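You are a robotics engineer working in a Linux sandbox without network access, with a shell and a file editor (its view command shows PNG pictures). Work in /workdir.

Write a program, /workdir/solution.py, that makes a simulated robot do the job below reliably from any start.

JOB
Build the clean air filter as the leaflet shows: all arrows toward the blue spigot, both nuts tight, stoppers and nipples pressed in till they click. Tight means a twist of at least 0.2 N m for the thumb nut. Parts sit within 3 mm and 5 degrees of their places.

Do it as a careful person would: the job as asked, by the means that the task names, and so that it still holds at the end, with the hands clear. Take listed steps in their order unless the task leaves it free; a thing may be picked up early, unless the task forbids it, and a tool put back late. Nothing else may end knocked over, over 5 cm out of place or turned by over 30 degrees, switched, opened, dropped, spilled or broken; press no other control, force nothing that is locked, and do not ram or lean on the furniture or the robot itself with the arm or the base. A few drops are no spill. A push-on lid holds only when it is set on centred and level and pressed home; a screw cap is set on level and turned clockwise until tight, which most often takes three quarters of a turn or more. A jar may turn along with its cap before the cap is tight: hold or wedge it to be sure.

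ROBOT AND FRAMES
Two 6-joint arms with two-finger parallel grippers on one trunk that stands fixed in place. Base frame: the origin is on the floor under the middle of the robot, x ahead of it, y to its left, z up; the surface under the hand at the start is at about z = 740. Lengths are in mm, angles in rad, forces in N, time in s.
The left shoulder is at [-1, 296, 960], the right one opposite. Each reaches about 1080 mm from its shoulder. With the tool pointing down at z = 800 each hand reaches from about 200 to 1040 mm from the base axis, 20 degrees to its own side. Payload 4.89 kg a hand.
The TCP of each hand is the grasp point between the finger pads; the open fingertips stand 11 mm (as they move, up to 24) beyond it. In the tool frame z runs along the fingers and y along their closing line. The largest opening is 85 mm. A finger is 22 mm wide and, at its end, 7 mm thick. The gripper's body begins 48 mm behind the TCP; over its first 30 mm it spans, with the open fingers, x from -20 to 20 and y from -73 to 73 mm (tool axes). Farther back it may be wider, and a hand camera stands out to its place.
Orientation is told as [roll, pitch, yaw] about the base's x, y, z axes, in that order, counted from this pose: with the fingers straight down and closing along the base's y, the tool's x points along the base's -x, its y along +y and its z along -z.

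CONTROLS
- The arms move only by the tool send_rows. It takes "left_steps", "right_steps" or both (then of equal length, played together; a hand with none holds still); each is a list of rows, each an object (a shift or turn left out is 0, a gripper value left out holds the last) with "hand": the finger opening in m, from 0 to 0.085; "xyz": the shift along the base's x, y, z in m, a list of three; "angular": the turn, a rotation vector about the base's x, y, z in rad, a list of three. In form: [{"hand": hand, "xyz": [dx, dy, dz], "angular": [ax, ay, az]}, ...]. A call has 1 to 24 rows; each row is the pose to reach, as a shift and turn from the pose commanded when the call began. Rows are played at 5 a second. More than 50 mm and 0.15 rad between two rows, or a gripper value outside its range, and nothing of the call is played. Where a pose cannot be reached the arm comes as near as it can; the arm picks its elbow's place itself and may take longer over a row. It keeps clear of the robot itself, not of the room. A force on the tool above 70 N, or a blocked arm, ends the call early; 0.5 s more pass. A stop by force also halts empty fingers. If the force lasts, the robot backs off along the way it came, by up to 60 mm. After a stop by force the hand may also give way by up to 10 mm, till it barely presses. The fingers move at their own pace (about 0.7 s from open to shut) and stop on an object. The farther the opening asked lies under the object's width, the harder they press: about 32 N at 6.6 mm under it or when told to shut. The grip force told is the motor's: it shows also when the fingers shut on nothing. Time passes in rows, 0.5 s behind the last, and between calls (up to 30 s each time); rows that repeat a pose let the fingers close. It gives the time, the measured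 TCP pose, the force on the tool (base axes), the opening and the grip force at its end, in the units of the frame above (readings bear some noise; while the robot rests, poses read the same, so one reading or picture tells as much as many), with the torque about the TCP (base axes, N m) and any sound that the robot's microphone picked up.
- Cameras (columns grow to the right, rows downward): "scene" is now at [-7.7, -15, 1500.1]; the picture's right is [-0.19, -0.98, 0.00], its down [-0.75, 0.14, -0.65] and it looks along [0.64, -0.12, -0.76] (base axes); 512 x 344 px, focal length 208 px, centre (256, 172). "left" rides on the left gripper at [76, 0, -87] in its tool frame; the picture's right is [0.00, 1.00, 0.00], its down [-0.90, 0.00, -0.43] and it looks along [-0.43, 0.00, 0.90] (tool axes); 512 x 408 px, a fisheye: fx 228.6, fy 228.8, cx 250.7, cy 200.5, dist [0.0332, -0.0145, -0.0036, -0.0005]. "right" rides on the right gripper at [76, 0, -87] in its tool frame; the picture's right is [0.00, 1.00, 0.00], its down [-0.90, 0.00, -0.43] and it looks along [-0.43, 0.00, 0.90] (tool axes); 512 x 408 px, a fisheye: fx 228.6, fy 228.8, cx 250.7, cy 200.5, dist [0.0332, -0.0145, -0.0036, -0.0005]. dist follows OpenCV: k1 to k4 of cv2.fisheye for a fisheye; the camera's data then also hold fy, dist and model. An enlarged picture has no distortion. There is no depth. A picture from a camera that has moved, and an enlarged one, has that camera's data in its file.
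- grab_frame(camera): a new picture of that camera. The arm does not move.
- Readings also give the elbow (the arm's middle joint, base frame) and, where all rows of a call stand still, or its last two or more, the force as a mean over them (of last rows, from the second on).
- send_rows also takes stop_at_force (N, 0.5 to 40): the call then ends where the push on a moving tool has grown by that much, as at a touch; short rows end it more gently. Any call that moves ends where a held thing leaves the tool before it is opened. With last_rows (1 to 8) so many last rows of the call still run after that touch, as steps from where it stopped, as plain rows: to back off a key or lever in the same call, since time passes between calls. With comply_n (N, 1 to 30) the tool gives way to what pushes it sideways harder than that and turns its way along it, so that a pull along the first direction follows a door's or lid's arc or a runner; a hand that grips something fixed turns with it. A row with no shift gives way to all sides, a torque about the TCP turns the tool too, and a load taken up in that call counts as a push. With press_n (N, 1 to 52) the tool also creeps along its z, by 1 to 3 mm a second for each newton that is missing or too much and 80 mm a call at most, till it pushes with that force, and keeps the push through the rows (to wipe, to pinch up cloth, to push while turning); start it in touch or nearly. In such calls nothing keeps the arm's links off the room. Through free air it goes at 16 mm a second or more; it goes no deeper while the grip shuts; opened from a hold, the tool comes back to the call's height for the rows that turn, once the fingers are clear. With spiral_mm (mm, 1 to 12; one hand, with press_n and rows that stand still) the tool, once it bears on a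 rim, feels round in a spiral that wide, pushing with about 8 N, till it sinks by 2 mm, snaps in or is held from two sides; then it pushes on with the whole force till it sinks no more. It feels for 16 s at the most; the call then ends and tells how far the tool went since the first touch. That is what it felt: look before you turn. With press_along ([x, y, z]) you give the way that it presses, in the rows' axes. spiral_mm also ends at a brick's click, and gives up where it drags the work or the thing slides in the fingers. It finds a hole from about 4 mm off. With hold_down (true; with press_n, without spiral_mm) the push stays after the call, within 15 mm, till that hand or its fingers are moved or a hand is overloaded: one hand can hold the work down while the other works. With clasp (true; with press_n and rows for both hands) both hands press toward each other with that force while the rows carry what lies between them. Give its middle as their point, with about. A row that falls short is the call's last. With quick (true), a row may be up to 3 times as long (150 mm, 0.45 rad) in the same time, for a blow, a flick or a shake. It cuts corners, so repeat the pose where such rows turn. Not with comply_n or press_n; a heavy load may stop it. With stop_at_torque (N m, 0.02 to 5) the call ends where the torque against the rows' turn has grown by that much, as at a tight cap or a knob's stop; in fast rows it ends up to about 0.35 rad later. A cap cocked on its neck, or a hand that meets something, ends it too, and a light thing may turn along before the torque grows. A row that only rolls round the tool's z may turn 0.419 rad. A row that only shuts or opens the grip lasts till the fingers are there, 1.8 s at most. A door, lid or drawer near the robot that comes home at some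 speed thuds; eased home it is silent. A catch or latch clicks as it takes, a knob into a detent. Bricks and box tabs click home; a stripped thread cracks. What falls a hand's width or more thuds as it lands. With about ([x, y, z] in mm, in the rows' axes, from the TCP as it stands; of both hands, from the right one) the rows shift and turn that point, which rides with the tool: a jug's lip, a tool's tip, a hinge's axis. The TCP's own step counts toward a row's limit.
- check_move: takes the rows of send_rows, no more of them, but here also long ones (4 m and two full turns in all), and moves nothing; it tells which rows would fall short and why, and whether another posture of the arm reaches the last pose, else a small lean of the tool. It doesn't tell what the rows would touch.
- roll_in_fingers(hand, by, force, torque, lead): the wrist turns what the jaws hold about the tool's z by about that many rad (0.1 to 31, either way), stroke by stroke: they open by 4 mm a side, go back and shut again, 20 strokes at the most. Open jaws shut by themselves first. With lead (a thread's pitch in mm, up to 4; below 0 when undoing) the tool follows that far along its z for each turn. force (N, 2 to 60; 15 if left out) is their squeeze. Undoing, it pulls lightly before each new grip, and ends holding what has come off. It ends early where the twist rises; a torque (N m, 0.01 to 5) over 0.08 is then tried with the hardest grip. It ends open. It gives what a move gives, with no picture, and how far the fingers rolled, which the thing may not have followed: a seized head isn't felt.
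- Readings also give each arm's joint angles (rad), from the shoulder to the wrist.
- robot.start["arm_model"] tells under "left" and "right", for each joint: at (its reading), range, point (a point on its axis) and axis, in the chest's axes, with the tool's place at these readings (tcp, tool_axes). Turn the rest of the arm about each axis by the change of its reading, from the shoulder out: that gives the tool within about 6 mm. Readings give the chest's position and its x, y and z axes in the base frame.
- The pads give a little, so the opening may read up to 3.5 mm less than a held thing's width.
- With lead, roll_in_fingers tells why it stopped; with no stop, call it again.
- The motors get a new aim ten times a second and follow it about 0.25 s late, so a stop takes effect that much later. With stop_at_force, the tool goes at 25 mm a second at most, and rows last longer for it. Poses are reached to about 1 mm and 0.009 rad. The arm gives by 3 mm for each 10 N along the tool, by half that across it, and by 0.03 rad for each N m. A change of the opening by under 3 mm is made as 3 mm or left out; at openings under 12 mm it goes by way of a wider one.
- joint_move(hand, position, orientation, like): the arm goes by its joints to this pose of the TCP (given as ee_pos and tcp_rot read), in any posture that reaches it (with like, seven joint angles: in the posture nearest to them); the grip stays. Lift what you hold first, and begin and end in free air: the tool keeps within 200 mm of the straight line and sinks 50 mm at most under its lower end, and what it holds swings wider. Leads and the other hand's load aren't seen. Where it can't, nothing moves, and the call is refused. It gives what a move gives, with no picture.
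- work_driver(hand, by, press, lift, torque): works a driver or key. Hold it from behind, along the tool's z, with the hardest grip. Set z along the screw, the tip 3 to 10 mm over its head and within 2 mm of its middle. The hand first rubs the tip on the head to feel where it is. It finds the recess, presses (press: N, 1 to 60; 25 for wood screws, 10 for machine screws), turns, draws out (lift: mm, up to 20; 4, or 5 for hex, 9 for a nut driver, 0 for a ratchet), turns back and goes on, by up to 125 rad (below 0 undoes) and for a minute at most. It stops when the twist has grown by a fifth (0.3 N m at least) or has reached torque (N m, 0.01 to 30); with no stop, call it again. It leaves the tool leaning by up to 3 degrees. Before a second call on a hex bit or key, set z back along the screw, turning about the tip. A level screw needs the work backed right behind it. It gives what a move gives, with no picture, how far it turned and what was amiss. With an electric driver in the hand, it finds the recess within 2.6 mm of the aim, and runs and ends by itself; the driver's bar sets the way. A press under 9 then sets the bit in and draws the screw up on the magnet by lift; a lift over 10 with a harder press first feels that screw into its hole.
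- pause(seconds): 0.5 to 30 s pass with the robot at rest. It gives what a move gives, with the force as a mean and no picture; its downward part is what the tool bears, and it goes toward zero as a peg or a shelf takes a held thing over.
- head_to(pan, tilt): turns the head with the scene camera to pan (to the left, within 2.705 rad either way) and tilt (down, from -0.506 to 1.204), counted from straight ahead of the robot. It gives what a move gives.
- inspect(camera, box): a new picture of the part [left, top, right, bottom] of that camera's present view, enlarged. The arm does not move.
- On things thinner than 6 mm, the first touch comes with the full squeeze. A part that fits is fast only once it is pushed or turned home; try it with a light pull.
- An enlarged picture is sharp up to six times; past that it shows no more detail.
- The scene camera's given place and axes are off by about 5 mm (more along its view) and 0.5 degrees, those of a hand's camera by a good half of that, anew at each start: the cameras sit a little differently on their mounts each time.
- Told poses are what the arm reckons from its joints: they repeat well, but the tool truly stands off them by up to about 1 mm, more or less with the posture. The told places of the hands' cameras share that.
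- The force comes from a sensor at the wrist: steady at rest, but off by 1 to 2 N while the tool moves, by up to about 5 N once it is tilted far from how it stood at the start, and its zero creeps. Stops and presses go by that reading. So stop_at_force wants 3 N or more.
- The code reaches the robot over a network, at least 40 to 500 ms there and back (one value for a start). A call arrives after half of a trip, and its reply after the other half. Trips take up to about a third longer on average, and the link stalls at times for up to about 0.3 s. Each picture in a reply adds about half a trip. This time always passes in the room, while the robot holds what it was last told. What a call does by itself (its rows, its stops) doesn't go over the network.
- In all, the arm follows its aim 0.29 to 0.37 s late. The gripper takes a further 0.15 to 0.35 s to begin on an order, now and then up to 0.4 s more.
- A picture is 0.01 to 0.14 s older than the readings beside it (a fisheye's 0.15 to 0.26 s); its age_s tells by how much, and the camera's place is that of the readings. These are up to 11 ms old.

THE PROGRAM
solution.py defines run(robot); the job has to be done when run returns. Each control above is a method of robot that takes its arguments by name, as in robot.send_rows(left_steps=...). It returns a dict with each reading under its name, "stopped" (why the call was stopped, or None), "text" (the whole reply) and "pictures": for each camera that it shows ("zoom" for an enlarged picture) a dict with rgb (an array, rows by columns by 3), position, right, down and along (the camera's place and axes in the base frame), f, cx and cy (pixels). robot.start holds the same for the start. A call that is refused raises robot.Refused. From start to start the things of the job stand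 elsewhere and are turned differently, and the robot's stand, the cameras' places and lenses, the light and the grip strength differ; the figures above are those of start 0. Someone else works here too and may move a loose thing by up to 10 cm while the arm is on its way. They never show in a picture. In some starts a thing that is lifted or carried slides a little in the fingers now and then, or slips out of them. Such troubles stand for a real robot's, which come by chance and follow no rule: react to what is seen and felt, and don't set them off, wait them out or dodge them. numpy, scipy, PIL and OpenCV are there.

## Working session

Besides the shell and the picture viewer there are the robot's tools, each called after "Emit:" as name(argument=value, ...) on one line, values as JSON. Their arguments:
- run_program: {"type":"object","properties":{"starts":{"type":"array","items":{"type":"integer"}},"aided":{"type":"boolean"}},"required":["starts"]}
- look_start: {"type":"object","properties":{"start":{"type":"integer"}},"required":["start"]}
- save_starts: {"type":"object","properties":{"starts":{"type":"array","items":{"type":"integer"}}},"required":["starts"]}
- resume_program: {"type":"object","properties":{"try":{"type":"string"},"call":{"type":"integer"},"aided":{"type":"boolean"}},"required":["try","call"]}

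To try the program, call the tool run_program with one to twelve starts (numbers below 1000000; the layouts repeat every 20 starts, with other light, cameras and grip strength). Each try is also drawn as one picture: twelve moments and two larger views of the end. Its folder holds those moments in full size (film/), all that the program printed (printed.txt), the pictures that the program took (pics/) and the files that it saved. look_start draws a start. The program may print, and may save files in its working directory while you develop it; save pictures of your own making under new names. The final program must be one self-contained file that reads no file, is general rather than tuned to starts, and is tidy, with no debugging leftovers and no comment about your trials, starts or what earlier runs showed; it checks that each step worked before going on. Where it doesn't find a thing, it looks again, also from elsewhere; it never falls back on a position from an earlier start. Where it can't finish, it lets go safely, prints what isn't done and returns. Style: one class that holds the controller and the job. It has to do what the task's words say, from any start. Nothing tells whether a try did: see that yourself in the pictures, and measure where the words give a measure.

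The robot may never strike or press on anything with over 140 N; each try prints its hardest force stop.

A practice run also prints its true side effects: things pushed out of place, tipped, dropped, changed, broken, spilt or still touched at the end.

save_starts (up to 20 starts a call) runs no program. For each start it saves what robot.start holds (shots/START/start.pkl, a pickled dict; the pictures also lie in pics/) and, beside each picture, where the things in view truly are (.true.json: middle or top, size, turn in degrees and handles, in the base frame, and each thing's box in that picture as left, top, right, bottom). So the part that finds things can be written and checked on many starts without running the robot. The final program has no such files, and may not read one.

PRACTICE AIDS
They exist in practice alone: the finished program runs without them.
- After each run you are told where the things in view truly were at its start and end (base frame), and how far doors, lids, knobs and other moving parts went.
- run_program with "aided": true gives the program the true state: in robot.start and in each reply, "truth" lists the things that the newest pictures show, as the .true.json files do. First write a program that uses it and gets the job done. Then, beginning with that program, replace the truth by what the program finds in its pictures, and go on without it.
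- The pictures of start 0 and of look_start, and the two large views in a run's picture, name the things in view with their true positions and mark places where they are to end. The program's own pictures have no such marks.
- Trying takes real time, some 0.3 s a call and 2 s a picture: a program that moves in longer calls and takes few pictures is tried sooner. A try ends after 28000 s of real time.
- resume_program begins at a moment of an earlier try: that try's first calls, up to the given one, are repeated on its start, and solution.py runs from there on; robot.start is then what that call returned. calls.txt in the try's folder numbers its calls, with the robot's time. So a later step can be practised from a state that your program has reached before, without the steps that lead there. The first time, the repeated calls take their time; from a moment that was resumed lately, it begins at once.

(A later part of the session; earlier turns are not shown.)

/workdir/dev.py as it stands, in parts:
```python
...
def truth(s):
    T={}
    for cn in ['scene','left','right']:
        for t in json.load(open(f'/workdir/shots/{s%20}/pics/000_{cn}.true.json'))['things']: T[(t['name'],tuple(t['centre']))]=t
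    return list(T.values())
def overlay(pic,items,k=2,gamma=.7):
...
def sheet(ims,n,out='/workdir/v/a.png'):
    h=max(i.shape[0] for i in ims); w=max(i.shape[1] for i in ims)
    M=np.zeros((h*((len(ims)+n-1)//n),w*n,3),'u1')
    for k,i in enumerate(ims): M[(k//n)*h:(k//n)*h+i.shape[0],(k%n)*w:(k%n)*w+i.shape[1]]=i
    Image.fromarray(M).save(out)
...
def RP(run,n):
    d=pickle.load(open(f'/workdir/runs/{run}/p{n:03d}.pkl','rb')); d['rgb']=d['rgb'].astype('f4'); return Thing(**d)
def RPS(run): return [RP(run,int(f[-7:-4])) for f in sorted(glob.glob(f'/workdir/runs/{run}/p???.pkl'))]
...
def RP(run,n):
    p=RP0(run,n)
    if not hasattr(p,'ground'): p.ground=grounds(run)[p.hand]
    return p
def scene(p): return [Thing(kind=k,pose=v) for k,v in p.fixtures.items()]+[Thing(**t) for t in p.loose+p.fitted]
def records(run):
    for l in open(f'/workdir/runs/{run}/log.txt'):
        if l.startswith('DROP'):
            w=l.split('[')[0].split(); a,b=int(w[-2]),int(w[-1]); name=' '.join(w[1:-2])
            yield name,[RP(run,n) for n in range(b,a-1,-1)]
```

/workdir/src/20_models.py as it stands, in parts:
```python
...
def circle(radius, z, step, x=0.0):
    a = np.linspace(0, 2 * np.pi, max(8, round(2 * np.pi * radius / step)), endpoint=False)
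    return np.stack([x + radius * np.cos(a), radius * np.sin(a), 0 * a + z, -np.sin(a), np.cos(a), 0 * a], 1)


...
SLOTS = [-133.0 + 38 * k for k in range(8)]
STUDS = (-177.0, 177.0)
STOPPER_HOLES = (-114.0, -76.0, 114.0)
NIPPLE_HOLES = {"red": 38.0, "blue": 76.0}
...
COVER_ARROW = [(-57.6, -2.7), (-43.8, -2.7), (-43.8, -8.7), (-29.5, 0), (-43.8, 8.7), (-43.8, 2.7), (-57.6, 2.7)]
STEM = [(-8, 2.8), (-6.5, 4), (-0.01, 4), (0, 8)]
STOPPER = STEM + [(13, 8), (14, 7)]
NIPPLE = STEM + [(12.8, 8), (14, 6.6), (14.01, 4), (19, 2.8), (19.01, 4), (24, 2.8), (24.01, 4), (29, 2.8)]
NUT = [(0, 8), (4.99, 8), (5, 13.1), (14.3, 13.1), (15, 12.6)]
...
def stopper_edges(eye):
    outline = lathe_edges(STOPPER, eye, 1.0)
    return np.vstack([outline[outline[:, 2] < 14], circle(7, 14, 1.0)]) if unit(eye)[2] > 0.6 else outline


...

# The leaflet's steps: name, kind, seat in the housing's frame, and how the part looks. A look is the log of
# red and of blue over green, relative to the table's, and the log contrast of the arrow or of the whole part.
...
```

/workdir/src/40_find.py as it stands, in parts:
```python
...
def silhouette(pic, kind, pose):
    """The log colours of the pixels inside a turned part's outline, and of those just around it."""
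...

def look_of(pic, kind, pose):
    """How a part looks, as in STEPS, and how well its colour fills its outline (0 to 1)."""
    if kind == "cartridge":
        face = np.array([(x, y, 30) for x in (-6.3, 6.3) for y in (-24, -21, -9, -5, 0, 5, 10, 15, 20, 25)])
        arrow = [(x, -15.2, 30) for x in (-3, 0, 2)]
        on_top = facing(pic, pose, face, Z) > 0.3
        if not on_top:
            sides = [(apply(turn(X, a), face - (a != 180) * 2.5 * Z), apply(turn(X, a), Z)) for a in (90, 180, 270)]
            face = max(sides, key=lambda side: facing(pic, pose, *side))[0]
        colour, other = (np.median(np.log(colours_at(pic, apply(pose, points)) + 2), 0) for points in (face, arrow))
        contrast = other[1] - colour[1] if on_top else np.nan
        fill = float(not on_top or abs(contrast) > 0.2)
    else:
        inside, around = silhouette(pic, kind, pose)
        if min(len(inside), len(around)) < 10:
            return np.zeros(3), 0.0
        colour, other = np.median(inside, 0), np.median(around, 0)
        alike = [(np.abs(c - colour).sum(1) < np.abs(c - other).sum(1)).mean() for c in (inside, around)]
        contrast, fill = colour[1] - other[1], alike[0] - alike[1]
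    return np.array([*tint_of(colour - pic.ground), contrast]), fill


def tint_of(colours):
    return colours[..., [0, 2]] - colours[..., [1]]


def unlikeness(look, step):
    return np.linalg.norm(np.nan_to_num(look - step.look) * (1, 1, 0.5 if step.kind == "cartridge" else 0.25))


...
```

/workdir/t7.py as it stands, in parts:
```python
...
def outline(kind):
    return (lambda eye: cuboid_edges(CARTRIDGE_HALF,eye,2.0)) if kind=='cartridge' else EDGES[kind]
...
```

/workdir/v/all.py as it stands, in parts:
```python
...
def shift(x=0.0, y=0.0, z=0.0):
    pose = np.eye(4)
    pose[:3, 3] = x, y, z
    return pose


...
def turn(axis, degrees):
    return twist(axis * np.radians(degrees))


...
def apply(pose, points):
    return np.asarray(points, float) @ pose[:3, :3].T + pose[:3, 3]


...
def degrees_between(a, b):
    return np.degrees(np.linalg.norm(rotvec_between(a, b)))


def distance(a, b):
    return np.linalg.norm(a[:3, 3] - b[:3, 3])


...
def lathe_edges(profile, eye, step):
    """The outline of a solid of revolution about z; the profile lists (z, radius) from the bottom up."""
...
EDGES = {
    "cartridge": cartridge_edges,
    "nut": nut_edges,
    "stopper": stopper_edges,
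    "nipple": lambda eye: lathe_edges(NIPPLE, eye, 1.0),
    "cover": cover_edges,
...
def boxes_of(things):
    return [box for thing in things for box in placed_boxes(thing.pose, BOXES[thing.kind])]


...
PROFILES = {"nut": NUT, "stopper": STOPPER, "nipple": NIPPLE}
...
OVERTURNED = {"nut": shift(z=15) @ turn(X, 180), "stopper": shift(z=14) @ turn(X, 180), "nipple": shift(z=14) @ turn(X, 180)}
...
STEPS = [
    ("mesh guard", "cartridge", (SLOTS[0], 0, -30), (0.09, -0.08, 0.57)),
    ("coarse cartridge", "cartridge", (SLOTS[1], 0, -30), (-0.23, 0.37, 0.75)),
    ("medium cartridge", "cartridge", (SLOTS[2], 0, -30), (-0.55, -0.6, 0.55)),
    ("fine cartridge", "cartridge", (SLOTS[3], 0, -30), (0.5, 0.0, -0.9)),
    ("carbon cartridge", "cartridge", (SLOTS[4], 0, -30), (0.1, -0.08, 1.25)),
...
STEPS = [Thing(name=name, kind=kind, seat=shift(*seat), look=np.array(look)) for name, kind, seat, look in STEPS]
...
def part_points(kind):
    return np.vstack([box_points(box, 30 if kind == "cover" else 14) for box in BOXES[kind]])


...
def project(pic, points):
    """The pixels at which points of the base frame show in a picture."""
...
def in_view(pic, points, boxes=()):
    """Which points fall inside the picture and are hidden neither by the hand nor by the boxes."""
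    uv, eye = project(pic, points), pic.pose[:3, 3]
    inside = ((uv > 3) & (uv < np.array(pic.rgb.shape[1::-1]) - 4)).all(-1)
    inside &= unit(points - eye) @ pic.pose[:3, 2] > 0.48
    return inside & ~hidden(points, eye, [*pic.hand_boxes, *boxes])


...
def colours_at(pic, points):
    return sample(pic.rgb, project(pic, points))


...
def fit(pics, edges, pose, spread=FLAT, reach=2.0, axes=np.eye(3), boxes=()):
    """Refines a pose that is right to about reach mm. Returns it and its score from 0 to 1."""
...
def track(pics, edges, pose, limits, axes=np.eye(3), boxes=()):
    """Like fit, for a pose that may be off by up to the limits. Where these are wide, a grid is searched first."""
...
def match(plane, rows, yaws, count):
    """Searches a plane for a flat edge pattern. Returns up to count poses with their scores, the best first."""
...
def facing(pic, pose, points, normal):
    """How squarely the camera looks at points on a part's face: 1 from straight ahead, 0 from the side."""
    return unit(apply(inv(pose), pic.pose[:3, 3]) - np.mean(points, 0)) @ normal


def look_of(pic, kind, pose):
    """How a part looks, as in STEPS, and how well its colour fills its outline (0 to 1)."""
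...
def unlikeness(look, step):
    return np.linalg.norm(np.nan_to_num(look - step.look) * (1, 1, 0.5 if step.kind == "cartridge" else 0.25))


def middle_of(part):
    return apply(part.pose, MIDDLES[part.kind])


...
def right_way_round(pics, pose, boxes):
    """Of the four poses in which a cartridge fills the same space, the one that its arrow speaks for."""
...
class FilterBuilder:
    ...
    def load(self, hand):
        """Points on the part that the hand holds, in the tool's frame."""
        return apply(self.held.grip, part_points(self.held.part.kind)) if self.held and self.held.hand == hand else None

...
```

```bash
cd /workdir && grep -E "grip cartridge 0\.[34]|confirm stopper 0\.[345]|confirm cartridge 0\.[56]" runs/011_*/log.txt | cut -c1-150; cat > t12.py <<'EOF'
from dev import *
import re
ims=[]
for f in sorted(glob.glob('runs/011_*/log.txt')):
    run=f.split('/')[1]
    for l in open(f):
        m=re.match(r'\s+\[(\d+)\] #\d+ t\d+ (confirm) (\w+) ([\d.]+)',l)
        if m and m[3]!='cover':
            p=RP(run,int(m[1])); kind=m[3]; things=scene(p)
            part=min((t for t in things if t.kind==kind),key=lambda t:np.linalg.norm(middle_of(t)-p.point)); boxes=boxes_of(t for t in things if t is not part)
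            pose,sc=max((track([p],EDGES[kind],g,(9,9,0,0,0,12),boxes=boxes) for g in [part.pose]+[part.pose@OVERTURNED[kind] for _ in range(kind in PROFILES)]),key=lambda f:f[1])
            look,fill=look_of(p,kind,pose); st=min((s for s in STEPS if s.kind==kind),key=lambda s:unlikeness(part.look,s)); st2=min((s for s in STEPS if s.kind==kind),key=lambda s:unlikeness(look,s))
            flip=kind=='cartridge' and right_way_round([p],pose,boxes) is not pose
            if kind!='cartridge' or sc<0.7 or unlikeness(look,st)>0.25 or fill<1 or flip or st is not st2:
                print(run[9:],m[1],st.name,m[4],f'{sc:.2f} fill {fill:.2f} unl {unlikeness(look,st):.2f}',look,'FLIP'*flip,'OTHER'*(st is not st2),f'moved {distance(pose,part.pose):.1f} {degrees_between(pose,part.pose):.0f}')
            if kind=='stopper' and sc<0.57: ims.append(cv2.resize(overlay(p,[(kind,pose,f'{sc:.2f}')],1)[106:406,106:406],(300,300)))
sheet(ims,5)
EOF
python t12.py
```

```text
runs/011_start0/log.txt:  [31] #87 t178 confirm cartridge 0.59 d [-0.52 -0.96  0.  ] r [ 0.    0.   -1.36] 
runs/011_start1/log.txt:  [74] #275 t832 confirm stopper 0.52 d [ 0.49 -0.47  0.  ] r [ 0.   -0.    0.37] 
runs/011_start1/log.txt:  [82] #293 t862 confirm stopper 0.59 d [-1.07 -0.49  0.  ] r [ 0.    0.   -2.57] 
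runs/011_start1/log.txt:  [88] #327 t926 confirm stopper 0.34 d [-10.22   9.63   0.  ] r [0.   0.   0.38] 
runs/011_start10/log.txt:  [71] #266 t870 confirm stopper 0.59 d [ 0.09 -0.39  0.  ] r [ 0.   -0.   -0.61] 
runs/011_start10/log.txt:  [73] #282 t904 confirm stopper 0.52 d [ 2.04 -0.68  0.  ] r [ 0.   -0.    0.22] 
runs/011_start10/log.txt:  [79] #307 t947 confirm stopper 0.40 d [-1.5   2.81  0.  ] r [  0.    -0.   -13.05] 
runs/011_start10/log.txt:  [112] #374 t1028 confirm stopper 0.40 d [-1.42  1.72  0.  ] r [  0.    -0.   -13.52] 
runs/011_start10/log.txt:  [125] #398 t1064 confirm stopper 0.40 d [-1.12  2.5   0.  ] r [  0.    -0.   -11.91] 
runs/011_start118/log.txt:  [48] #154 t293 confirm cartridge 0.59 d [ 0.12 -0.02  0.  ] r [ 0.    0.   -0.18] 
runs/011_start25/log.txt:  [31] #83 t152 confirm cartridge 0.68 d [ 0.72 -0.1   0.  ] r [0.  0.  0.1] 
runs/011_start25/log.txt:  [81] #307 t879 confirm stopper 0.59 d [-0.44 -0.79  0.  ] r [-0.    0.    0.76] 
runs/011_start25/log.txt:  [88] #344 t946 confirm stopper 0.56 d [-0.04  0.38  0.  ] r [0.  0.  0.2] 
runs/011_start48/log.txt:  [50] #172 t364 confirm cartridge 0.64 d [0.62 1.11 0.  ] r [0.   0.   0.26] 
runs/011_start48/log.txt:  [74] #288 t944 confirm stopper 0.57 d [-0.24 -0.41  0.  ] r [0.   0.   0.27] 
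runs/011_start48/log.txt:  [81] #312 t991 confirm stopper 0.57 d [3.17 0.16 0.  ] r [-0.    0.   -0.47] 
runs/011_start48/log.txt:  [88] #335 t1037 confirm stopper 0.52 d [ 0.72 -0.29  0.  ] r [ 0.    0.   -0.04] 
runs/011_start48/log.txt:  [99] #364 t1090 confirm stopper 0.56 d [-0.94 -1.33  0.  ] r [ 0.   -0.   -0.52] 
runs/011_start48/log.txt:  [110] #396 t1147 confirm stopper 0.54 d [ 1.03 -1.98  0.  ] r [ 0.   -0.   -0.35] 
runs/011_start48/log.txt:  [121] #427 t1203 confirm stopper 0.56 d [-0.79 -0.6   0.  ] r [ 0.  -0.  -0.6] 
runs/011_start48/log.txt:  [128] #449 t1247 confirm stopper 0.55 d [ 0.66 -0.8   0.  ] r [-0.   -0.   -0.29] 
runs/011_start96/log.txt:  [154] #400 t826 grip cartridge 0.37 d [ 3.77 -0.09 12.86] r [ 0.06 -6.53 -0.04] 
runs/011_start96/log.txt:  [156] #404 t832 grip cartridge 0.40 d [ -0.75   0.34 -15.42] r [0.25 3.68 0.25] 
runs/011_start96/log.txt:  [187] #513 t999 grip cartridge 0.39 d [-0.23  0.14 -2.35] r [0.16 1.42 0.15] 
runs/011_start96/log.txt:  [207] #583 t1109 grip cartridge 0.38 d [ 0.53  0.06 -0.7 ] r [0.11 1.01 0.1 ] 
runs/011_start96/log.txt:  [216] #614 t1160 grip cartridge 0.40 d [  0.97   0.09 -12.09] r [0.04 8.67 0.09] 
runs/011_start96/log.txt:  [218] #618 t1166 grip cartridge 0.44 d [ -0.56   0.18 -15.31] r [0.31 3.18 0.1 ] 
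0 31 medium cartridge 0.59 0.59 fill 1.00 unl 0.08 [-0.47 -0.6   0.54]   moved 1.1 1
0 37 fine cartridge 0.84 0.84 fill 1.00 unl 0.25 [ 0.58  0.04 -0.42]   moved 0.8 0
0 41 carbon cartridge 0.78 0.78 fill 1.00 unl 0.36 [ 0.16 -0.08  1.96]   moved 1.4 0
0 66 thumb nut 0.75 0.75 fill 0.81 unl 0.18 [ 0.33 -0.95 -0.04]   moved 1.5 0
0 70 thumb nut 0.73 0.73 fill 0.55 unl 0.11 [ 0.33 -0.9   0.29]   moved 1.9 0
0 74 stopper 0.66 0.66 fill 0.91 unl 0.15 [ 0.   -0.02 -1.38]   moved 0.3 0
0 91 stopper 0.64 0.64 fill 0.89 unl 0.03 [ 0.11 -0.09 -1.06]   moved 2.7 3
0 95 stopper 0.72 0.72 fill 0.90 unl 0.06 [ 0.11 -0.06 -1.24]   moved 1.4 0
1 24 mesh guard 0.87 0.87 fill 1.00 unl 0.30 [ 0.15 -0.13  1.15]  OTHER moved 0.8 0
1 32 medium cartridge 0.88 0.88 fill 1.00 unl 0.25 [-0.59 -0.69  1.01]   moved 0.6 0
1 44 absolute cartridge 0.86 0.86 fill 1.00 unl 0.34 [ 0.15 -0.14 -1.97]   moved 1.1 1
1 48 safety cartridge 0.76 0.76 fill 1.00 unl 0.26 [0.48 0.44 1.44]   moved 0.8 0
1 54 flow straightener 0.82 0.82 fill 1.00 unl 0.38 [ 0.3  -1.35 -1.76]   moved 0.5 1
1 62 thumb nut 0.77 0.77 fill 0.86 unl 0.14 [ 0.35 -0.92  0.19]   moved 1.8 0
1 66 thumb nut 0.73 0.73 fill 0.83 unl 0.10 [ 0.37 -0.87  0.26]   moved 0.4 0
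1 70 stopper 0.66 0.66 fill 0.70 unl 0.06 [ 0.07 -0.04 -1.11]   moved 0.8 0
1 74 stopper 0.52 0.52 fill 0.89 unl 0.05 [ 0.13 -0.03 -0.94]   moved 0.7 0
1 82 stopper 0.59 0.59 fill 0.89 unl 0.08 [ 0.12 -0.09 -0.68]   moved 1.2 3
1 84 stopper 0.61 0.61 fill 0.91 unl 0.03 [ 0.12 -0.07 -0.9 ]   moved 2.0 1
1 88 stopper 0.34 0.34 fill 0.21 unl 0.26 [ 0.12 -0.08  0.02]   moved 14.0 0
10 39 carbon cartridge 0.81 0.81 fill 1.00 unl 0.32 [ 0.08 -0.07  1.88]   moved 0.7 1
10 51 flow straightener 0.82 0.82 fill 1.00 unl 0.26 [ 0.3  -1.37 -1.28]   moved 0.9 0
10 59 thumb nut 0.73 0.73 fill 0.87 unl 0.12 [ 0.35 -0.91  0.24]   moved 0.6 0
10 63 thumb nut 0.74 0.74 fill 0.97 unl 0.16 [ 0.35 -0.95  0.19]   moved 0.5 0
10 67 stopper 0.63 0.63 fill 0.91 unl 0.15 [ 0.    0.01 -1.34]   moved 0.3 0
10 71 stopper 0.59 0.59 fill 0.67 unl 0.03 [ 0.08 -0.07 -0.89]   moved 0.4 1
10 73 stopper 0.52 0.52 fill 0.92 unl 0.01 [ 0.1  -0.08 -0.96]   moved 2.1 0
10 79 stopper 0.40 0.40 fill 0.00 unl 0.25 [ 0.12 -0.11  0.  ]   moved 3.2 13
10 112 stopper 0.40 0.40 fill 0.05 unl 0.26 [ 0.12 -0.11  0.02]   moved 2.2 14
10 125 stopper 0.40 0.40 fill 0.00 unl 0.25 [ 0.12 -0.11  0.  ]   moved 2.7 12
118 40 carbon cartridge 0.85 0.85 fill 1.00 unl 0.45 [ 0.14 -0.11  2.15]   moved 0.1 1
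118 48 safety cartridge 0.59 0.59 fill 1.00 unl 0.08 [0.46 0.48 0.97]   moved 0.1 0
118 50 safety cartridge 0.86 0.86 fill 1.00 unl 0.44 [0.56 0.62 1.67]   moved 1.2 0
118 54 flow straightener 0.86 0.86 fill 1.00 unl 0.37 [ 0.3  -1.42 -0.71]   moved 0.8 0
118 64 thumb nut 0.72 0.72 fill 0.84 unl 0.08 [ 0.36 -0.83  0.19]   moved 0.3 0
118 68 thumb nut 0.74 0.74 fill 0.78 unl 0.03 [ 0.32 -0.82  0.44]   moved 0.6 0
118 72 stopper 0.64 0.64 fill 0.52 unl 0.14 [ 0.12 -0.02 -0.49]   moved 13.2 180
25 31 medium cartridge 0.68 0.68 fill 1.00 unl 0.12 [-0.44 -0.57  0.52]   moved 0.7 0
25 49 safety cartridge 0.87 0.87 fill 1.00 unl 0.44 [0.57 0.59 1.69]   moved 0.5 1
25 63 thumb nut 0.72 0.72 fill 0.76 unl 0.03 [ 0.31 -0.82  0.4 ]   moved 1.7 0
25 67 thumb nut 0.74 0.74 fill 0.98 unl 0.13 [ 0.36 -0.9   0.13]   moved 0.5 0
25 71 thumb nut 0.73 0.73 fill 0.78 unl 0.16 [ 0.36 -0.92 -0.03]   moved 0.4 0
25 75 stopper 0.63 0.63 fill 0.94 unl 0.08 [ 0.04 -0.05 -0.77]   moved 0.0 0
25 77 stopper 0.64 0.64 fill 0.89 unl 0.11 [ 0.06 -0.01 -1.35]   moved 2.0 0
25 81 stopper 0.59 0.59 fill 0.90 unl 0.05 [ 0.09 -0.05 -1.18]   moved 0.9 1
25 83 stopper 0.66 0.66 fill 0.93 unl 0.02 [ 0.12 -0.06 -0.95]   moved 4.5 0
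25 84 stopper 0.63 0.63 fill 0.92 unl 0.03 [ 0.11 -0.08 -0.94]   moved 0.1 0
25 88 stopper 0.56 0.56 fill 0.94 unl 0.03 [ 0.08 -0.06 -1.06]   moved 0.4 0
48 24 mesh guard 0.86 0.86 fill 1.00 unl 0.22 [ 0.1 -0.1  1. ]  OTHER moved 0.5 0
48 34 medium cartridge 0.86 0.86 fill 1.00 unl 0.33 [-0.56 -0.65  1.21]   moved 0.2 0
48 38 fine cartridge 0.90 0.90 fill 1.00 unl 0.51 [ 0.56 -0.01 -1.92]   moved 0.5 1
48 50 safety cartridge 0.64 0.64 fill 1.00 unl 0.26 [0.48 0.46 1.44]   moved 1.3 0
48 52 safety cartridge 0.85 0.85 fill 1.00 unl 0.44 [0.55 0.57 1.71]   moved 1.1 0
48 56 flow straightener 0.83 0.83 fill 1.00 unl 0.31 [ 0.32 -1.33 -0.71]   moved 0.6 1
48 64 thumb nut 0.74 0.74 fill 0.87 unl 0.13 [ 0.35 -0.91  0.18]   moved 1.2 0
48 68 thumb nut 0.76 0.76 fill 0.82 unl 0.14 [ 0.34 -0.88 -0.11]   moved 0.5 0
48 70 thumb nut 0.78 0.78 fill 0.91 unl 0.08 [ 0.34 -0.83  0.11]   moved 0.5 0
48 74 stopper 0.57 0.57 fill 0.97 unl 0.02 [ 0.12 -0.07 -1.04]   moved 0.5 0
48 81 stopper 0.57 0.57 fill 0.99 unl 0.02 [ 0.12 -0.06 -1.01]   moved 3.2 0
48 88 stopper 0.52 0.52 fill 0.98 unl 0.02 [ 0.12 -0.07 -1.01]   moved 0.8 0
48 99 stopper 0.56 0.56 fill 0.97 unl 0.02 [ 0.12 -0.07 -1.01]   moved 1.6 1
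48 110 stopper 0.54 0.54 fill 0.98 unl 0.01 [ 0.09 -0.07 -1.  ]   moved 2.2 0
48 121 stopper 0.56 0.56 fill 0.96 unl 0.01 [ 0.09 -0.07 -1.  ]   moved 1.0 1
48 128 stopper 0.55 0.55 fill 0.98 unl 0.02 [ 0.11 -0.06 -1.01]   moved 1.0 0
72 103 mesh guard 0.83 0.83 fill 1.00 unl 0.71 [ 0.15 -0.1   1.99]  OTHER moved 0.4 0
96 28 coarse cartridge 0.84 0.84 fill 1.00 unl 0.32 [-0.52  0.5   0.82]   moved 0.3 0
```

View /workdir/v/a.png

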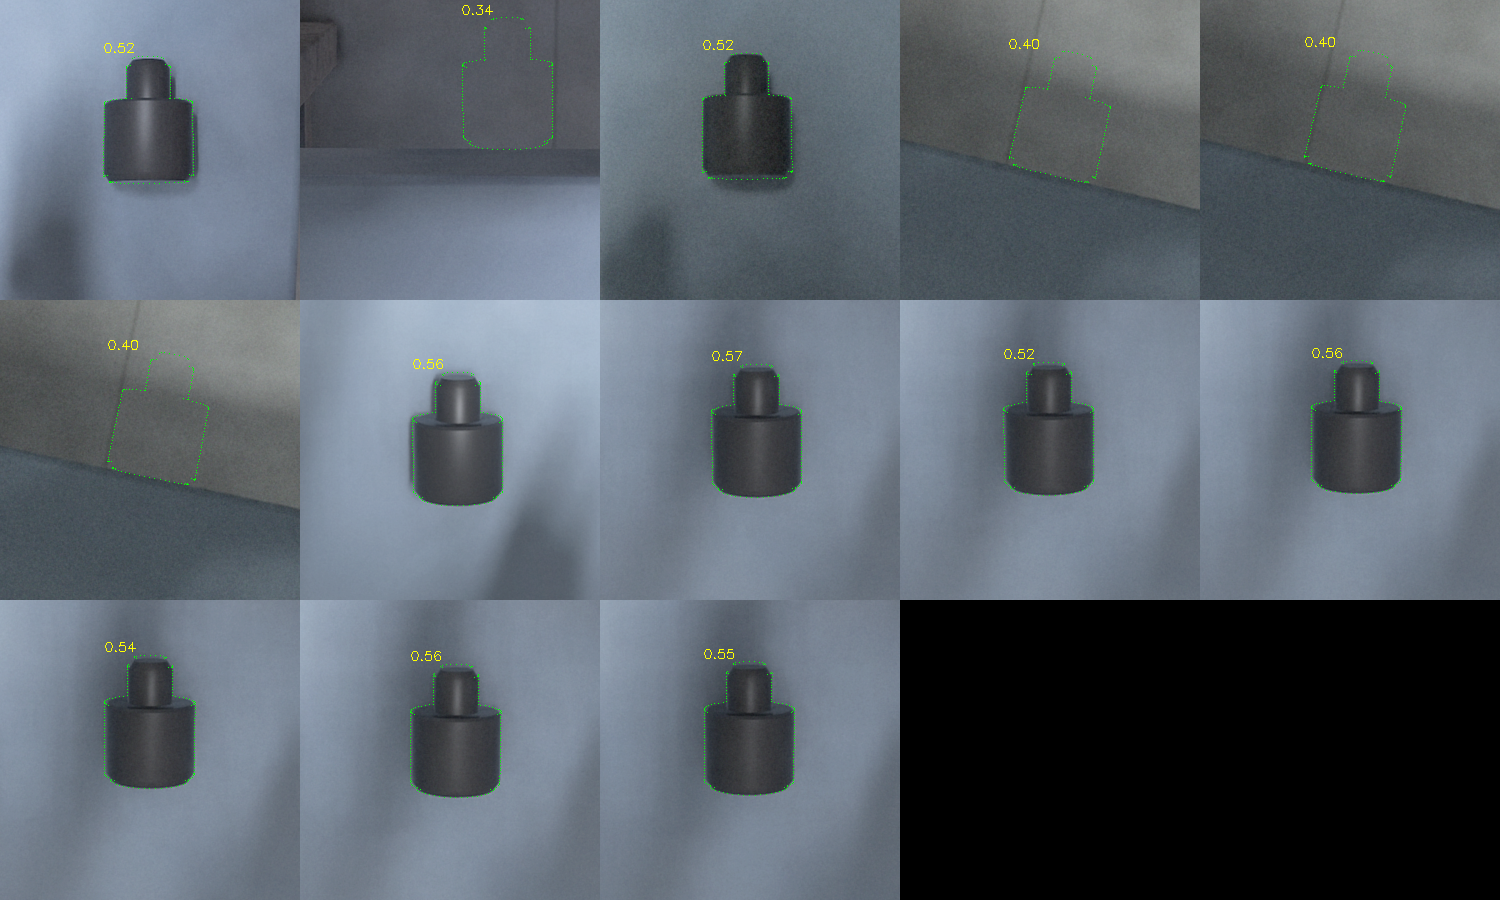

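```bash
cd /workdir && cat > t13.py <<'EOF'
from dev import *
import re,collections
def bright(pic,pose):
    face=np.array([(x,y,30) for x in (-6.3,6.3) for y in (-24,-21,-9,-5,0,5,10,15,20,25)])
    top=facing(pic,pose,face,Z)>0.3
    if not top:
        sides=[(apply(turn(X,a),face-(a!=180)*2.5*Z),apply(turn(X,a),Z)) for a in (90,180,270)]
        face=max(sides,key=lambda side:facing(pic,pose,*side))[0]
    return (np.median(np.log(colours_at(pic,apply(pose,face))+2),0)-pic.ground)[1],top
D=collections.defaultdict(list)
for f in sorted(glob.glob('runs/01[12]_*/log.txt')):
    run=f.split('/')[1]; s=int(run.split('start')[1]); tr=[t for t in truth(s) if t['name'] in('mesh guard','carbon cartridge','absolute cartridge')]
    for p in RPS(run)[:45]:
        if p.radius not in (180,45) or p.held: continue
        for t in tr:
            c=np.array(t['centre'],float)
            if np.linalg.norm(c[:2]-p.point[:2])>(10 if p.radius==45 else 170): continue
            pose,sc=fit([p],EDGES['cartridge'],shift(*c)@turn(Z,t['yaw']))
            if sc<.55 or not in_view(p,apply(pose,part_points('cartridge'))).all(): continue
            D[t['name'][:4],p.radius].append((bright(p,pose)[0],look_of(p,'cartridge',pose)[0][2]))
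for k in sorted(D): a=np.array(D[k]); print(k,'bright',np.sort(a[:,0]),'\n     contrast',np.sort(a[:,1]))
for f in glob.glob('v/fallen_c*.pkl'):
    for run,name,good,things,F in pickle.load(open(f,'rb')):
        if good and name[:4] in('mesh','carb','abso'):
            pics=[p for n,p in records(run) if n==name][0]
            print(name,[(round(float(b),2),bool(t)) for b,t in (bright(p,good[0].pose) for p in pics if in_view(p,apply(good[0].pose,part_points('cartridge')),boxes_of(t for t in things if t.kind=='housing')).mean()>.6)])
EOF
python t13.py; cat > t14.py <<'EOF'
from dev import *
import re
from scipy.optimize import minimize
data=[]
for f in sorted(glob.glob('runs/011_*/log.txt')):
    run=f.split('/')[1]
    for l in open(f):
        m=re.match(r'\s+\[(\d+)\] #\d+ t\d+ (confirm) (stopper) ([\d.]+)',l)
        if m and float(m[4])>.5:
            p=RP(run,int(m[1])); things=scene(p); part=min((t for t in things if t.kind=='stopper'),key=lambda t:np.linalg.norm(middle_of(t)-p.point))
            pose,sc=track([p],EDGES['stopper'],part.pose,(9,9,0,0,0,12))
            if sc>.5: data.append((p,pose))
data=data[:16]
def score(v):
    rs,ls,ch,rh,lh,c2=v; prof=[(-ls,rs-ch),(-ls+1.2*ch,rs),(-.01,rs),(0,rh),(lh-c2,rh),(lh,rh-c2)]
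    return np.mean([fit([p],lambda e:lathe_edges(prof,e,1.0),pose,(2,2,0,0,0,2),1.0)[1] for p,pose in data])
v=np.array([4,8,1.2,8,14,1.]); best=score(v); print(best)
for it in range(2):
    for i in range(6):
        for d in (.15,-.15):
            while True:
                w=v.copy(); w[i]+=d; s=score(w)
                if s>best+.002: v,best=w,s
                else: break
    print(v,best)
EOF
python t14.py
```

```text
('abso', 45) bright [-0.42 -0.38 -0.38 -0.3  -0.21 -0.13 -0.04  0.01  0.1   0.15  0.16  0.23] 
     contrast [-2.03 -1.97 -1.93 -1.82 -1.82 -1.77 -1.71 -1.7  -1.62 -1.12 -1.07 -0.98]
('abso', 180) bright [-0.29  0.01  0.11  0.26  0.3   0.32  0.35  0.39  0.39  0.41  0.42  0.42  0.42  0.46  0.46  0.47  0.48  0.5   0.51  0.6 ] 
     contrast [-2.05 -1.5  -1.45 -1.44 -1.42 -1.41 -1.39 -1.39 -1.38 -1.36 -1.35 -1.28 -1.28 -1.24 -1.2  -1.2  -1.19 -1.17 -1.15 -1.09]
('carb', 45) bright [-1.98 -1.95 -1.88 -1.78 -1.77 -1.76 -1.71 -1.67 -1.66 -1.31 -1.22] 
     contrast [0.95 1.16 1.26 1.36 1.42 1.45 1.48 1.64 1.88 1.96 2.15]
('carb', 180) bright [-1.72 -1.55 -1.46 -1.31 -1.28 -1.27 -1.27 -1.23 -1.18 -1.11 -1.1  -0.95 -0.95 -0.92 -0.89 -0.86 -0.81 -0.76 -0.67 -0.61 -0.58 -0.55 -0.52 -0.51 -0.49 -0.44
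 -0.43 -0.42 -0.37 -0.36 -0.32 -0.27 -0.25 -0.24 -0.24 -0.22 -0.21 -0.2 ] 
     contrast [0.73 0.74 0.82 0.84 0.84 0.85 0.85 0.86 0.93 0.95 0.97 1.   1.01 1.02 1.02 1.03 1.03 1.03 1.03 1.03 1.17 1.24 1.27 1.28 1.28 1.28 1.28 1.29 1.33 1.37 1.4
 1.45 1.5  1.52 1.59 1.6  1.67 1.75]
('mesh', 45) bright [-1.17 -1.16 -1.15 -1.13 -1.08 -0.98 -0.97 -0.97 -0.97 -0.95 -0.93 -0.91 -0.84 -0.78 -0.73] 
     contrast [0.41 0.44 0.44 0.47 0.48 0.52 0.57 0.64 0.68 0.8  0.83 0.95 1.   1.15 1.28]
('mesh', 180) bright [-0.82 -0.63 -0.63 -0.6  -0.56 -0.54 -0.53 -0.45 -0.38 -0.33 -0.33 -0.2  -0.19 -0.08 -0.06  0.06  0.08  0.09  0.15  0.29] 
     contrast [0.35 0.42 0.46 0.46 0.5  0.52 0.53 0.54 0.56 0.57 0.58 0.58 0.58 0.59 0.6  0.62 0.63 0.63 0.64 0.69]
absolute cartridge [(0.5, True), (0.68, True), (0.45, True), (0.59, True)]
mesh guard [(-0.03, False), (-0.98, True), (0.06, False), (-0.08, False)]
carbon cartridge [(-0.52, False), (-0.82, False), (-1.48, False), (-1.36, False)]
absolute cartridge [(-0.09, False), (-0.27, False), (-0.13, False), (-0.41, False)]
carbon cartridge [(-0.82, False), (-4.16, False), (-1.22, False), (-1.21, False)]
carbon cartridge [(-0.95, False), (-1.07, False), (-1.24, False), (-1.47, False)]
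absolute cartridge [(0.15, True), (0.49, True), (0.19, True), (0.5, True)]
carbon cartridge [(-0.5, False), (-1.29, False), (-1.25, False), (-1.19, False)]
mesh guard [(-1.02, False), (-0.97, True), (-0.85, False), (-0.81, False)]
0.6162116703216647
[ 3.85  7.55  1.2   7.85 13.85  1.  ] 0.7413744964360438
[ 3.85  7.55  1.05  7.85 13.7   1.  ] 0.7509845798122008
```

```bash
cd /workdir && cat > t15.py <<'EOF'
from dev import *
ims={}
for f in sorted(glob.glob('runs/01[12]_*/log.txt')):
    run=f.split('/')[1]; s=int(run.split('start')[1]); tr=[t for t in truth(s) if t['name'] in('mesh guard','carbon cartridge')]
    for p in RPS(run)[:45]:
        if p.radius not in (180,45) or p.held: continue
        for t in tr:
            c=np.array(t['centre'],float)
            if np.linalg.norm(c[:2]-p.point[:2])>(10 if p.radius==45 else 170): continue
            pose,sc=fit([p],EDGES['cartridge'],shift(*c)@turn(Z,t['yaw']))
            if sc<.55 or not in_view(p,apply(pose,part_points('cartridge'))).all(): continue
            uv=project(p,apply(pose,part_points('cartridge'))); m=(uv.min(0)+uv.max(0))/2; r=(uv.max(0)-uv.min(0)).max()/2+4
            im=cv2.resize(cv2.getRectSubPix(overlay(p,[],1),(int(2*r),)*2,tuple(map(float,m))),(170,170),interpolation=cv2.INTER_AREA if r>85 else cv2.INTER_CUBIC)
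            cv2.putText(im,f"{look_of(p,'cartridge',pose)[0][2]:.2f}",(2,12),0,.45,(255,255,0))
            ims.setdefault((p.radius,t['name']),[]).append((look_of(p,'cartridge',pose)[0][2]*(-1 if t['name'][0]=='m' else 1),im))
out=[]
for k in sorted(ims): out+=[im for _,im in sorted(ims[k],key=lambda x:x[0])[:9]]
sheet(out,9)
EOF
python t15.py
```

```text
(no output)
```

View /workdir/v/a.png

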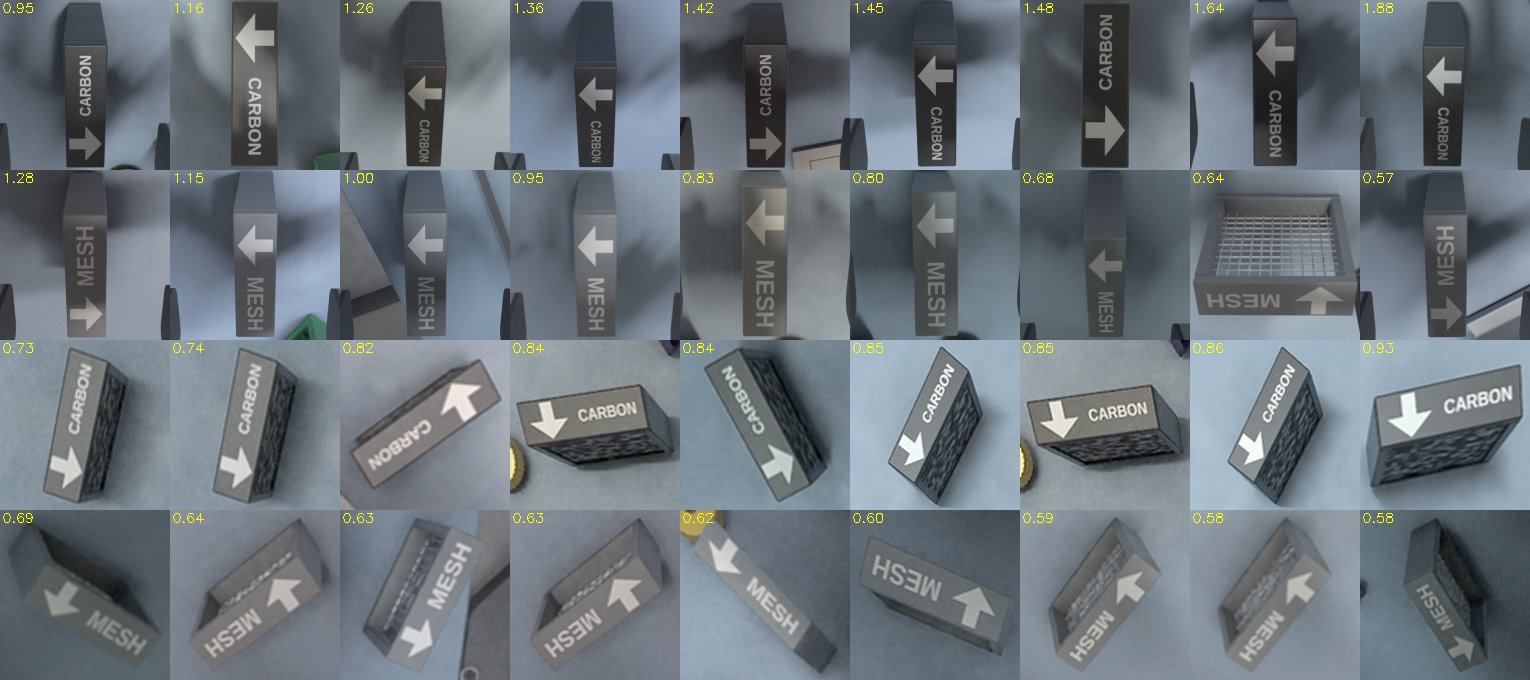

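```bash
cd /workdir && cat > t16.py <<'EOF'
from dev import *
import os
if not os.path.exists('v/labels.pkl'):
  D=[]
  for f in sorted(glob.glob('runs/01[12]_*/log.txt')):
    run=f.split('/')[1]; s=int(run.split('start')[1]); tr=[t for t in truth(s) if t['name'] in('mesh guard','carbon cartridge')]
    for p in RPS(run)[:45]:
        if p.radius not in (180,45) or p.held: continue
        for t in tr:
            c=np.array(t['centre'],float)
            if np.linalg.norm(c[:2]-p.point[:2])>(10 if p.radius==45 else 220): continue
            pose,sc=fit([p],EDGES['cartridge'],shift(*c)@turn(Z,t['yaw']))
            if sc<.5 or not in_view(p,apply(pose,part_points('cartridge'))).all(): continue
            p.fields={}; D.append((t['name'][0],p,pose))
  pickle.dump(D,open('v/labels.pkl','wb'))
D=pickle.load(open('v/labels.pkl','rb'))
xs,ys=np.meshgrid(np.arange(-8,8,.1),np.arange(-27.5,27.5,.1),indexing='ij'); G=np.stack([xs,ys,0*xs+30],-1)
ims=[]
for k in 'mc':
    A=np.mean([(lambda a:(a-a.mean())/a.std())(np.log(colours_at(p,apply(pose,G))[...,1]+2)) for n,p,pose in D if n==k and p.radius==45],0)
    T=A[20:140,220:540]; T=T>(T.max()+np.median(T))/2-.3; r,c=np.where(T); print(k,'x',-6+r.min()*.1,-6+r.max()*.1,'y',-5.5+c.min()*.1,-5.5+c.max()*.1)
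    ims.append(np.repeat(np.clip(A*50+110,0,255).astype('u1')[...,None],3,-1))
sheet(ims,2)
EOF
python t16.py
```

```text
m x -3.1999999999999997 3.0 y -1.5 23.0
c x -6.0 5.9 y -2.0 26.400000000000002
```

View /workdir/v/a.png

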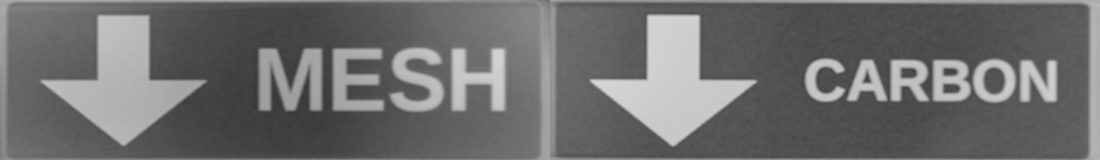

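```bash
cd /workdir && python - <<'EOF'
s=open('src/40_find.py').read()
a=s.index('def look_of'); b=s.index('def tint_of')
s=s[:a]+'''def reads_as(pic, pose, word):
    """How well the label on a cartridge's top matches a word, from -1 to 1."""
    ink = cv2.putText(np.zeros((60, 200), np.uint8), word, (5, 40), cv2.FONT_HERSHEY_DUPLEX, 1, 255, 4)
    left, top, width, height = cv2.boundingRect(ink)
    rows = round(4 * LETTER_HEIGHTS[word])
    ink = cv2.resize(ink[top:top + height, left:left + width], (100, rows), interpolation=cv2.INTER_AREA)
    ink = np.pad(ink, (((34 - rows) // 2,) * 2, (2, 2))).astype(np.float32)
    xs, ys = np.meshgrid(np.arange(-5, 5, 0.25), np.arange(-3.2, 24.8, 0.25), indexing="ij")
    label = np.log(colours_at(pic, apply(pose, np.stack([xs, ys, 0 * xs + 30], -1))).sum(-1) + 6)
    ink, label = (cv2.GaussianBlur(image, (0, 0), 1.5) - cv2.GaussianBlur(image, (0, 0), 10) for image in (ink, label))
    return cv2.matchTemplate(label, ink, cv2.TM_CCOEFF_NORMED).max()


def look_of(pic, kind, pose):
    """How a part looks, as in STEPS, and how well its colour fills its outline (0 to 1)."""
    if kind == "cartridge":
        face = np.array([(x, y, 30) for x in (-6.3, 6.3) for y in (-24, -21, -9, -5, 0, 5, 10, 15, 20, 25)])
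        arrow = [(x, -15.2, 30) for x in (-3, 0, 2)]
        on_top = facing(pic, pose, face, Z) > 0.3
        if not on_top:
            sides = [(apply(turn(X, a), face - (a != 180) * 2.5 * Z), apply(turn(X, a), Z)) for a in (90, 180, 270)]
            face = max(sides, key=lambda side: facing(pic, pose, *side))[0]
        colour, ink = (np.median(np.log(colours_at(pic, apply(pose, points)) + 2), 0) for points in (face, arrow))
        marks, fill = (np.nan, np.nan), 1.0
        if on_top:
            marks = np.clip(ink[1] - colour[1], -0.25, 0.25), 0.6 * (reads_as(pic, pose, "CARBON") - reads_as(pic, pose, "MESH"))
            fill = float(abs(marks[0]) > 0.2)
    else:
        inside, around = silhouette(pic, kind, pose)
        if min(len(inside), len(around)) < 10:
            return np.zeros(4), 0.0
        colour, other = np.median(inside, 0), np.median(around, 0)
        alike = [(np.abs(c - colour).sum(1) < np.abs(c - other).sum(1)).mean() for c in (inside, around)]
        marks, fill = (0.25 * (colour[1] - other[1]), np.nan), alike[0] - alike[1]
    return np.array([*tint_of(colour - pic.ground), *marks]), fill


'''+s[b:]
s=s.replace('''    return np.linalg.norm(np.nan_to_num(look - step.look) * (1, 1, 0.5 if step.kind == "cartridge" else 0.25))''','''    return np.linalg.norm(np.nan_to_num(look - step.look))''')
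open('src/40_find.py','w').write(s)
s=open('src/20_models.py').read()
a=s.index("# The leaflet's steps")
s=s[:a]+'''LETTER_HEIGHTS = {"MESH": 6.5, "CARBON": 4.5}

# The leaflet's steps: name, kind, seat in the housing's frame, and how the part looks. A look is the log of red
# and of blue over green, relative to the table's; how much lighter a cartridge's arrow is than its frame, or a
# small part than what is around it; and, for the two dark grey cartridges, how much the label reads as CARBON.
STEPS = [
    ("mesh guard", "cartridge", (SLOTS[0], 0, -30), (0.1, -0.08, 0.25, -0.2)),
    ("coarse cartridge", "cartridge", (SLOTS[1], 0, -30), (-0.3, 0.4, 0.25)),
    ("medium cartridge", "cartridge", (SLOTS[2], 0, -30), (-0.55, -0.6, 0.25)),
    ("fine cartridge", "cartridge", (SLOTS[3], 0, -30), (0.52, 0.0, -0.25)),
    ("carbon cartridge", "cartridge", (SLOTS[4], 0, -30), (0.1, -0.08, 0.25, 0.2)),
    ("absolute cartridge", "cartridge", (SLOTS[5], 0, -30), (0.12, -0.12, -0.25)),
    ("safety cartridge", "cartridge", (SLOTS[6], 0, -30), (0.45, 0.47, 0.25)),
    ("flow straightener", "cartridge", (SLOTS[7], 0, -30), (0.28, -1.2, -0.25)),
    ("cover", "cover", (0, 0, 9), ()),
    *(("thumb nut", "nut", (u, 0, 9), (0.32, -0.84, 0.06)) for u in STUDS),
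    *(("stopper", "stopper", (u, 0, 9), (0.1, -0.07, -0.25)) for u in STOPPER_HOLES),
    ("red nipple", "nipple", (NIPPLE_HOLES["red"], 0, 9), (1.15, -0.15, -0.2)),
    ("blue nipple", "nipple", (NIPPLE_HOLES["blue"], 0, 9), (-0.43, 0.47, -0.1)),
]
STEPS = [Thing(name=name, kind=kind, seat=shift(*seat), look=np.append(look, [np.nan] * (4 - len(look))))
         for name, kind, seat, look in STEPS]
'''
s=s.replace('STEM = [(-8, 2.8), (-6.5, 4), (-0.01, 4), (0, 8)]','STEM = [(-7.6, 2.8), (-6.3, 3.85), (-0.01, 3.85), (0, 7.85)]')
s=s.replace('STOPPER = STEM + [(13, 8), (14, 7)]','STOPPER = STEM + [(12.8, 7.85), (13.8, 6.85)]')
s=s.replace('np.vstack([outline[outline[:, 2] < 14], circle(7, 14, 1.0)])','np.vstack([outline[outline[:, 2] < 13.5], circle(6.85, 13.8, 1.0)])')
s=s.replace('NIPPLE = STEM + [(12.8, 8), ','NIPPLE = STEM + [(12.8, 7.85), ')
open('src/20_models.py','w').write(s)
EOF
cat > t17.py <<'EOF'
from dev import *
D=pickle.load(open('v/labels.pkl','rb'))
for k in 'mc':
  for r in (45,180):
    a=np.array([(reads_as(p,pose,'MESH'),reads_as(p,pose,'CARBON')) for n,p,pose in D if n==k and p.radius==r])
    print(k,r,len(a),'mesh',np.percentile(a[:,0],[0,50,100]),'carbon',np.percentile(a[:,1],[0,50,100]),'diff',np.sort(a[:,1]-a[:,0])[[0,1,2,len(a)//2,-3,-2,-1]])
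print(cv2.__version__)
EOF
python t17.py
```

```text
m 45 15 mesh [0.84 0.89 0.91] carbon [0.31 0.34 0.39] diff [-0.57 -0.57 -0.56 -0.55 -0.53 -0.53 -0.45]
m 180 21 mesh [0.87 0.92 0.93] carbon [0.33 0.4  0.48] diff [-0.57 -0.57 -0.56 -0.53 -0.49 -0.42 -0.39]
c 45 11 mesh [0.37 0.38 0.39] carbon [0.91 0.94 0.95] diff [0.54 0.55 0.55 0.56 0.56 0.56 0.56]
c 180 40 mesh [0.37 0.46 0.57] carbon [0.82 0.94 0.96] diff [0.25 0.3  0.32 0.48 0.56 0.57 0.57]
4.12.0
```

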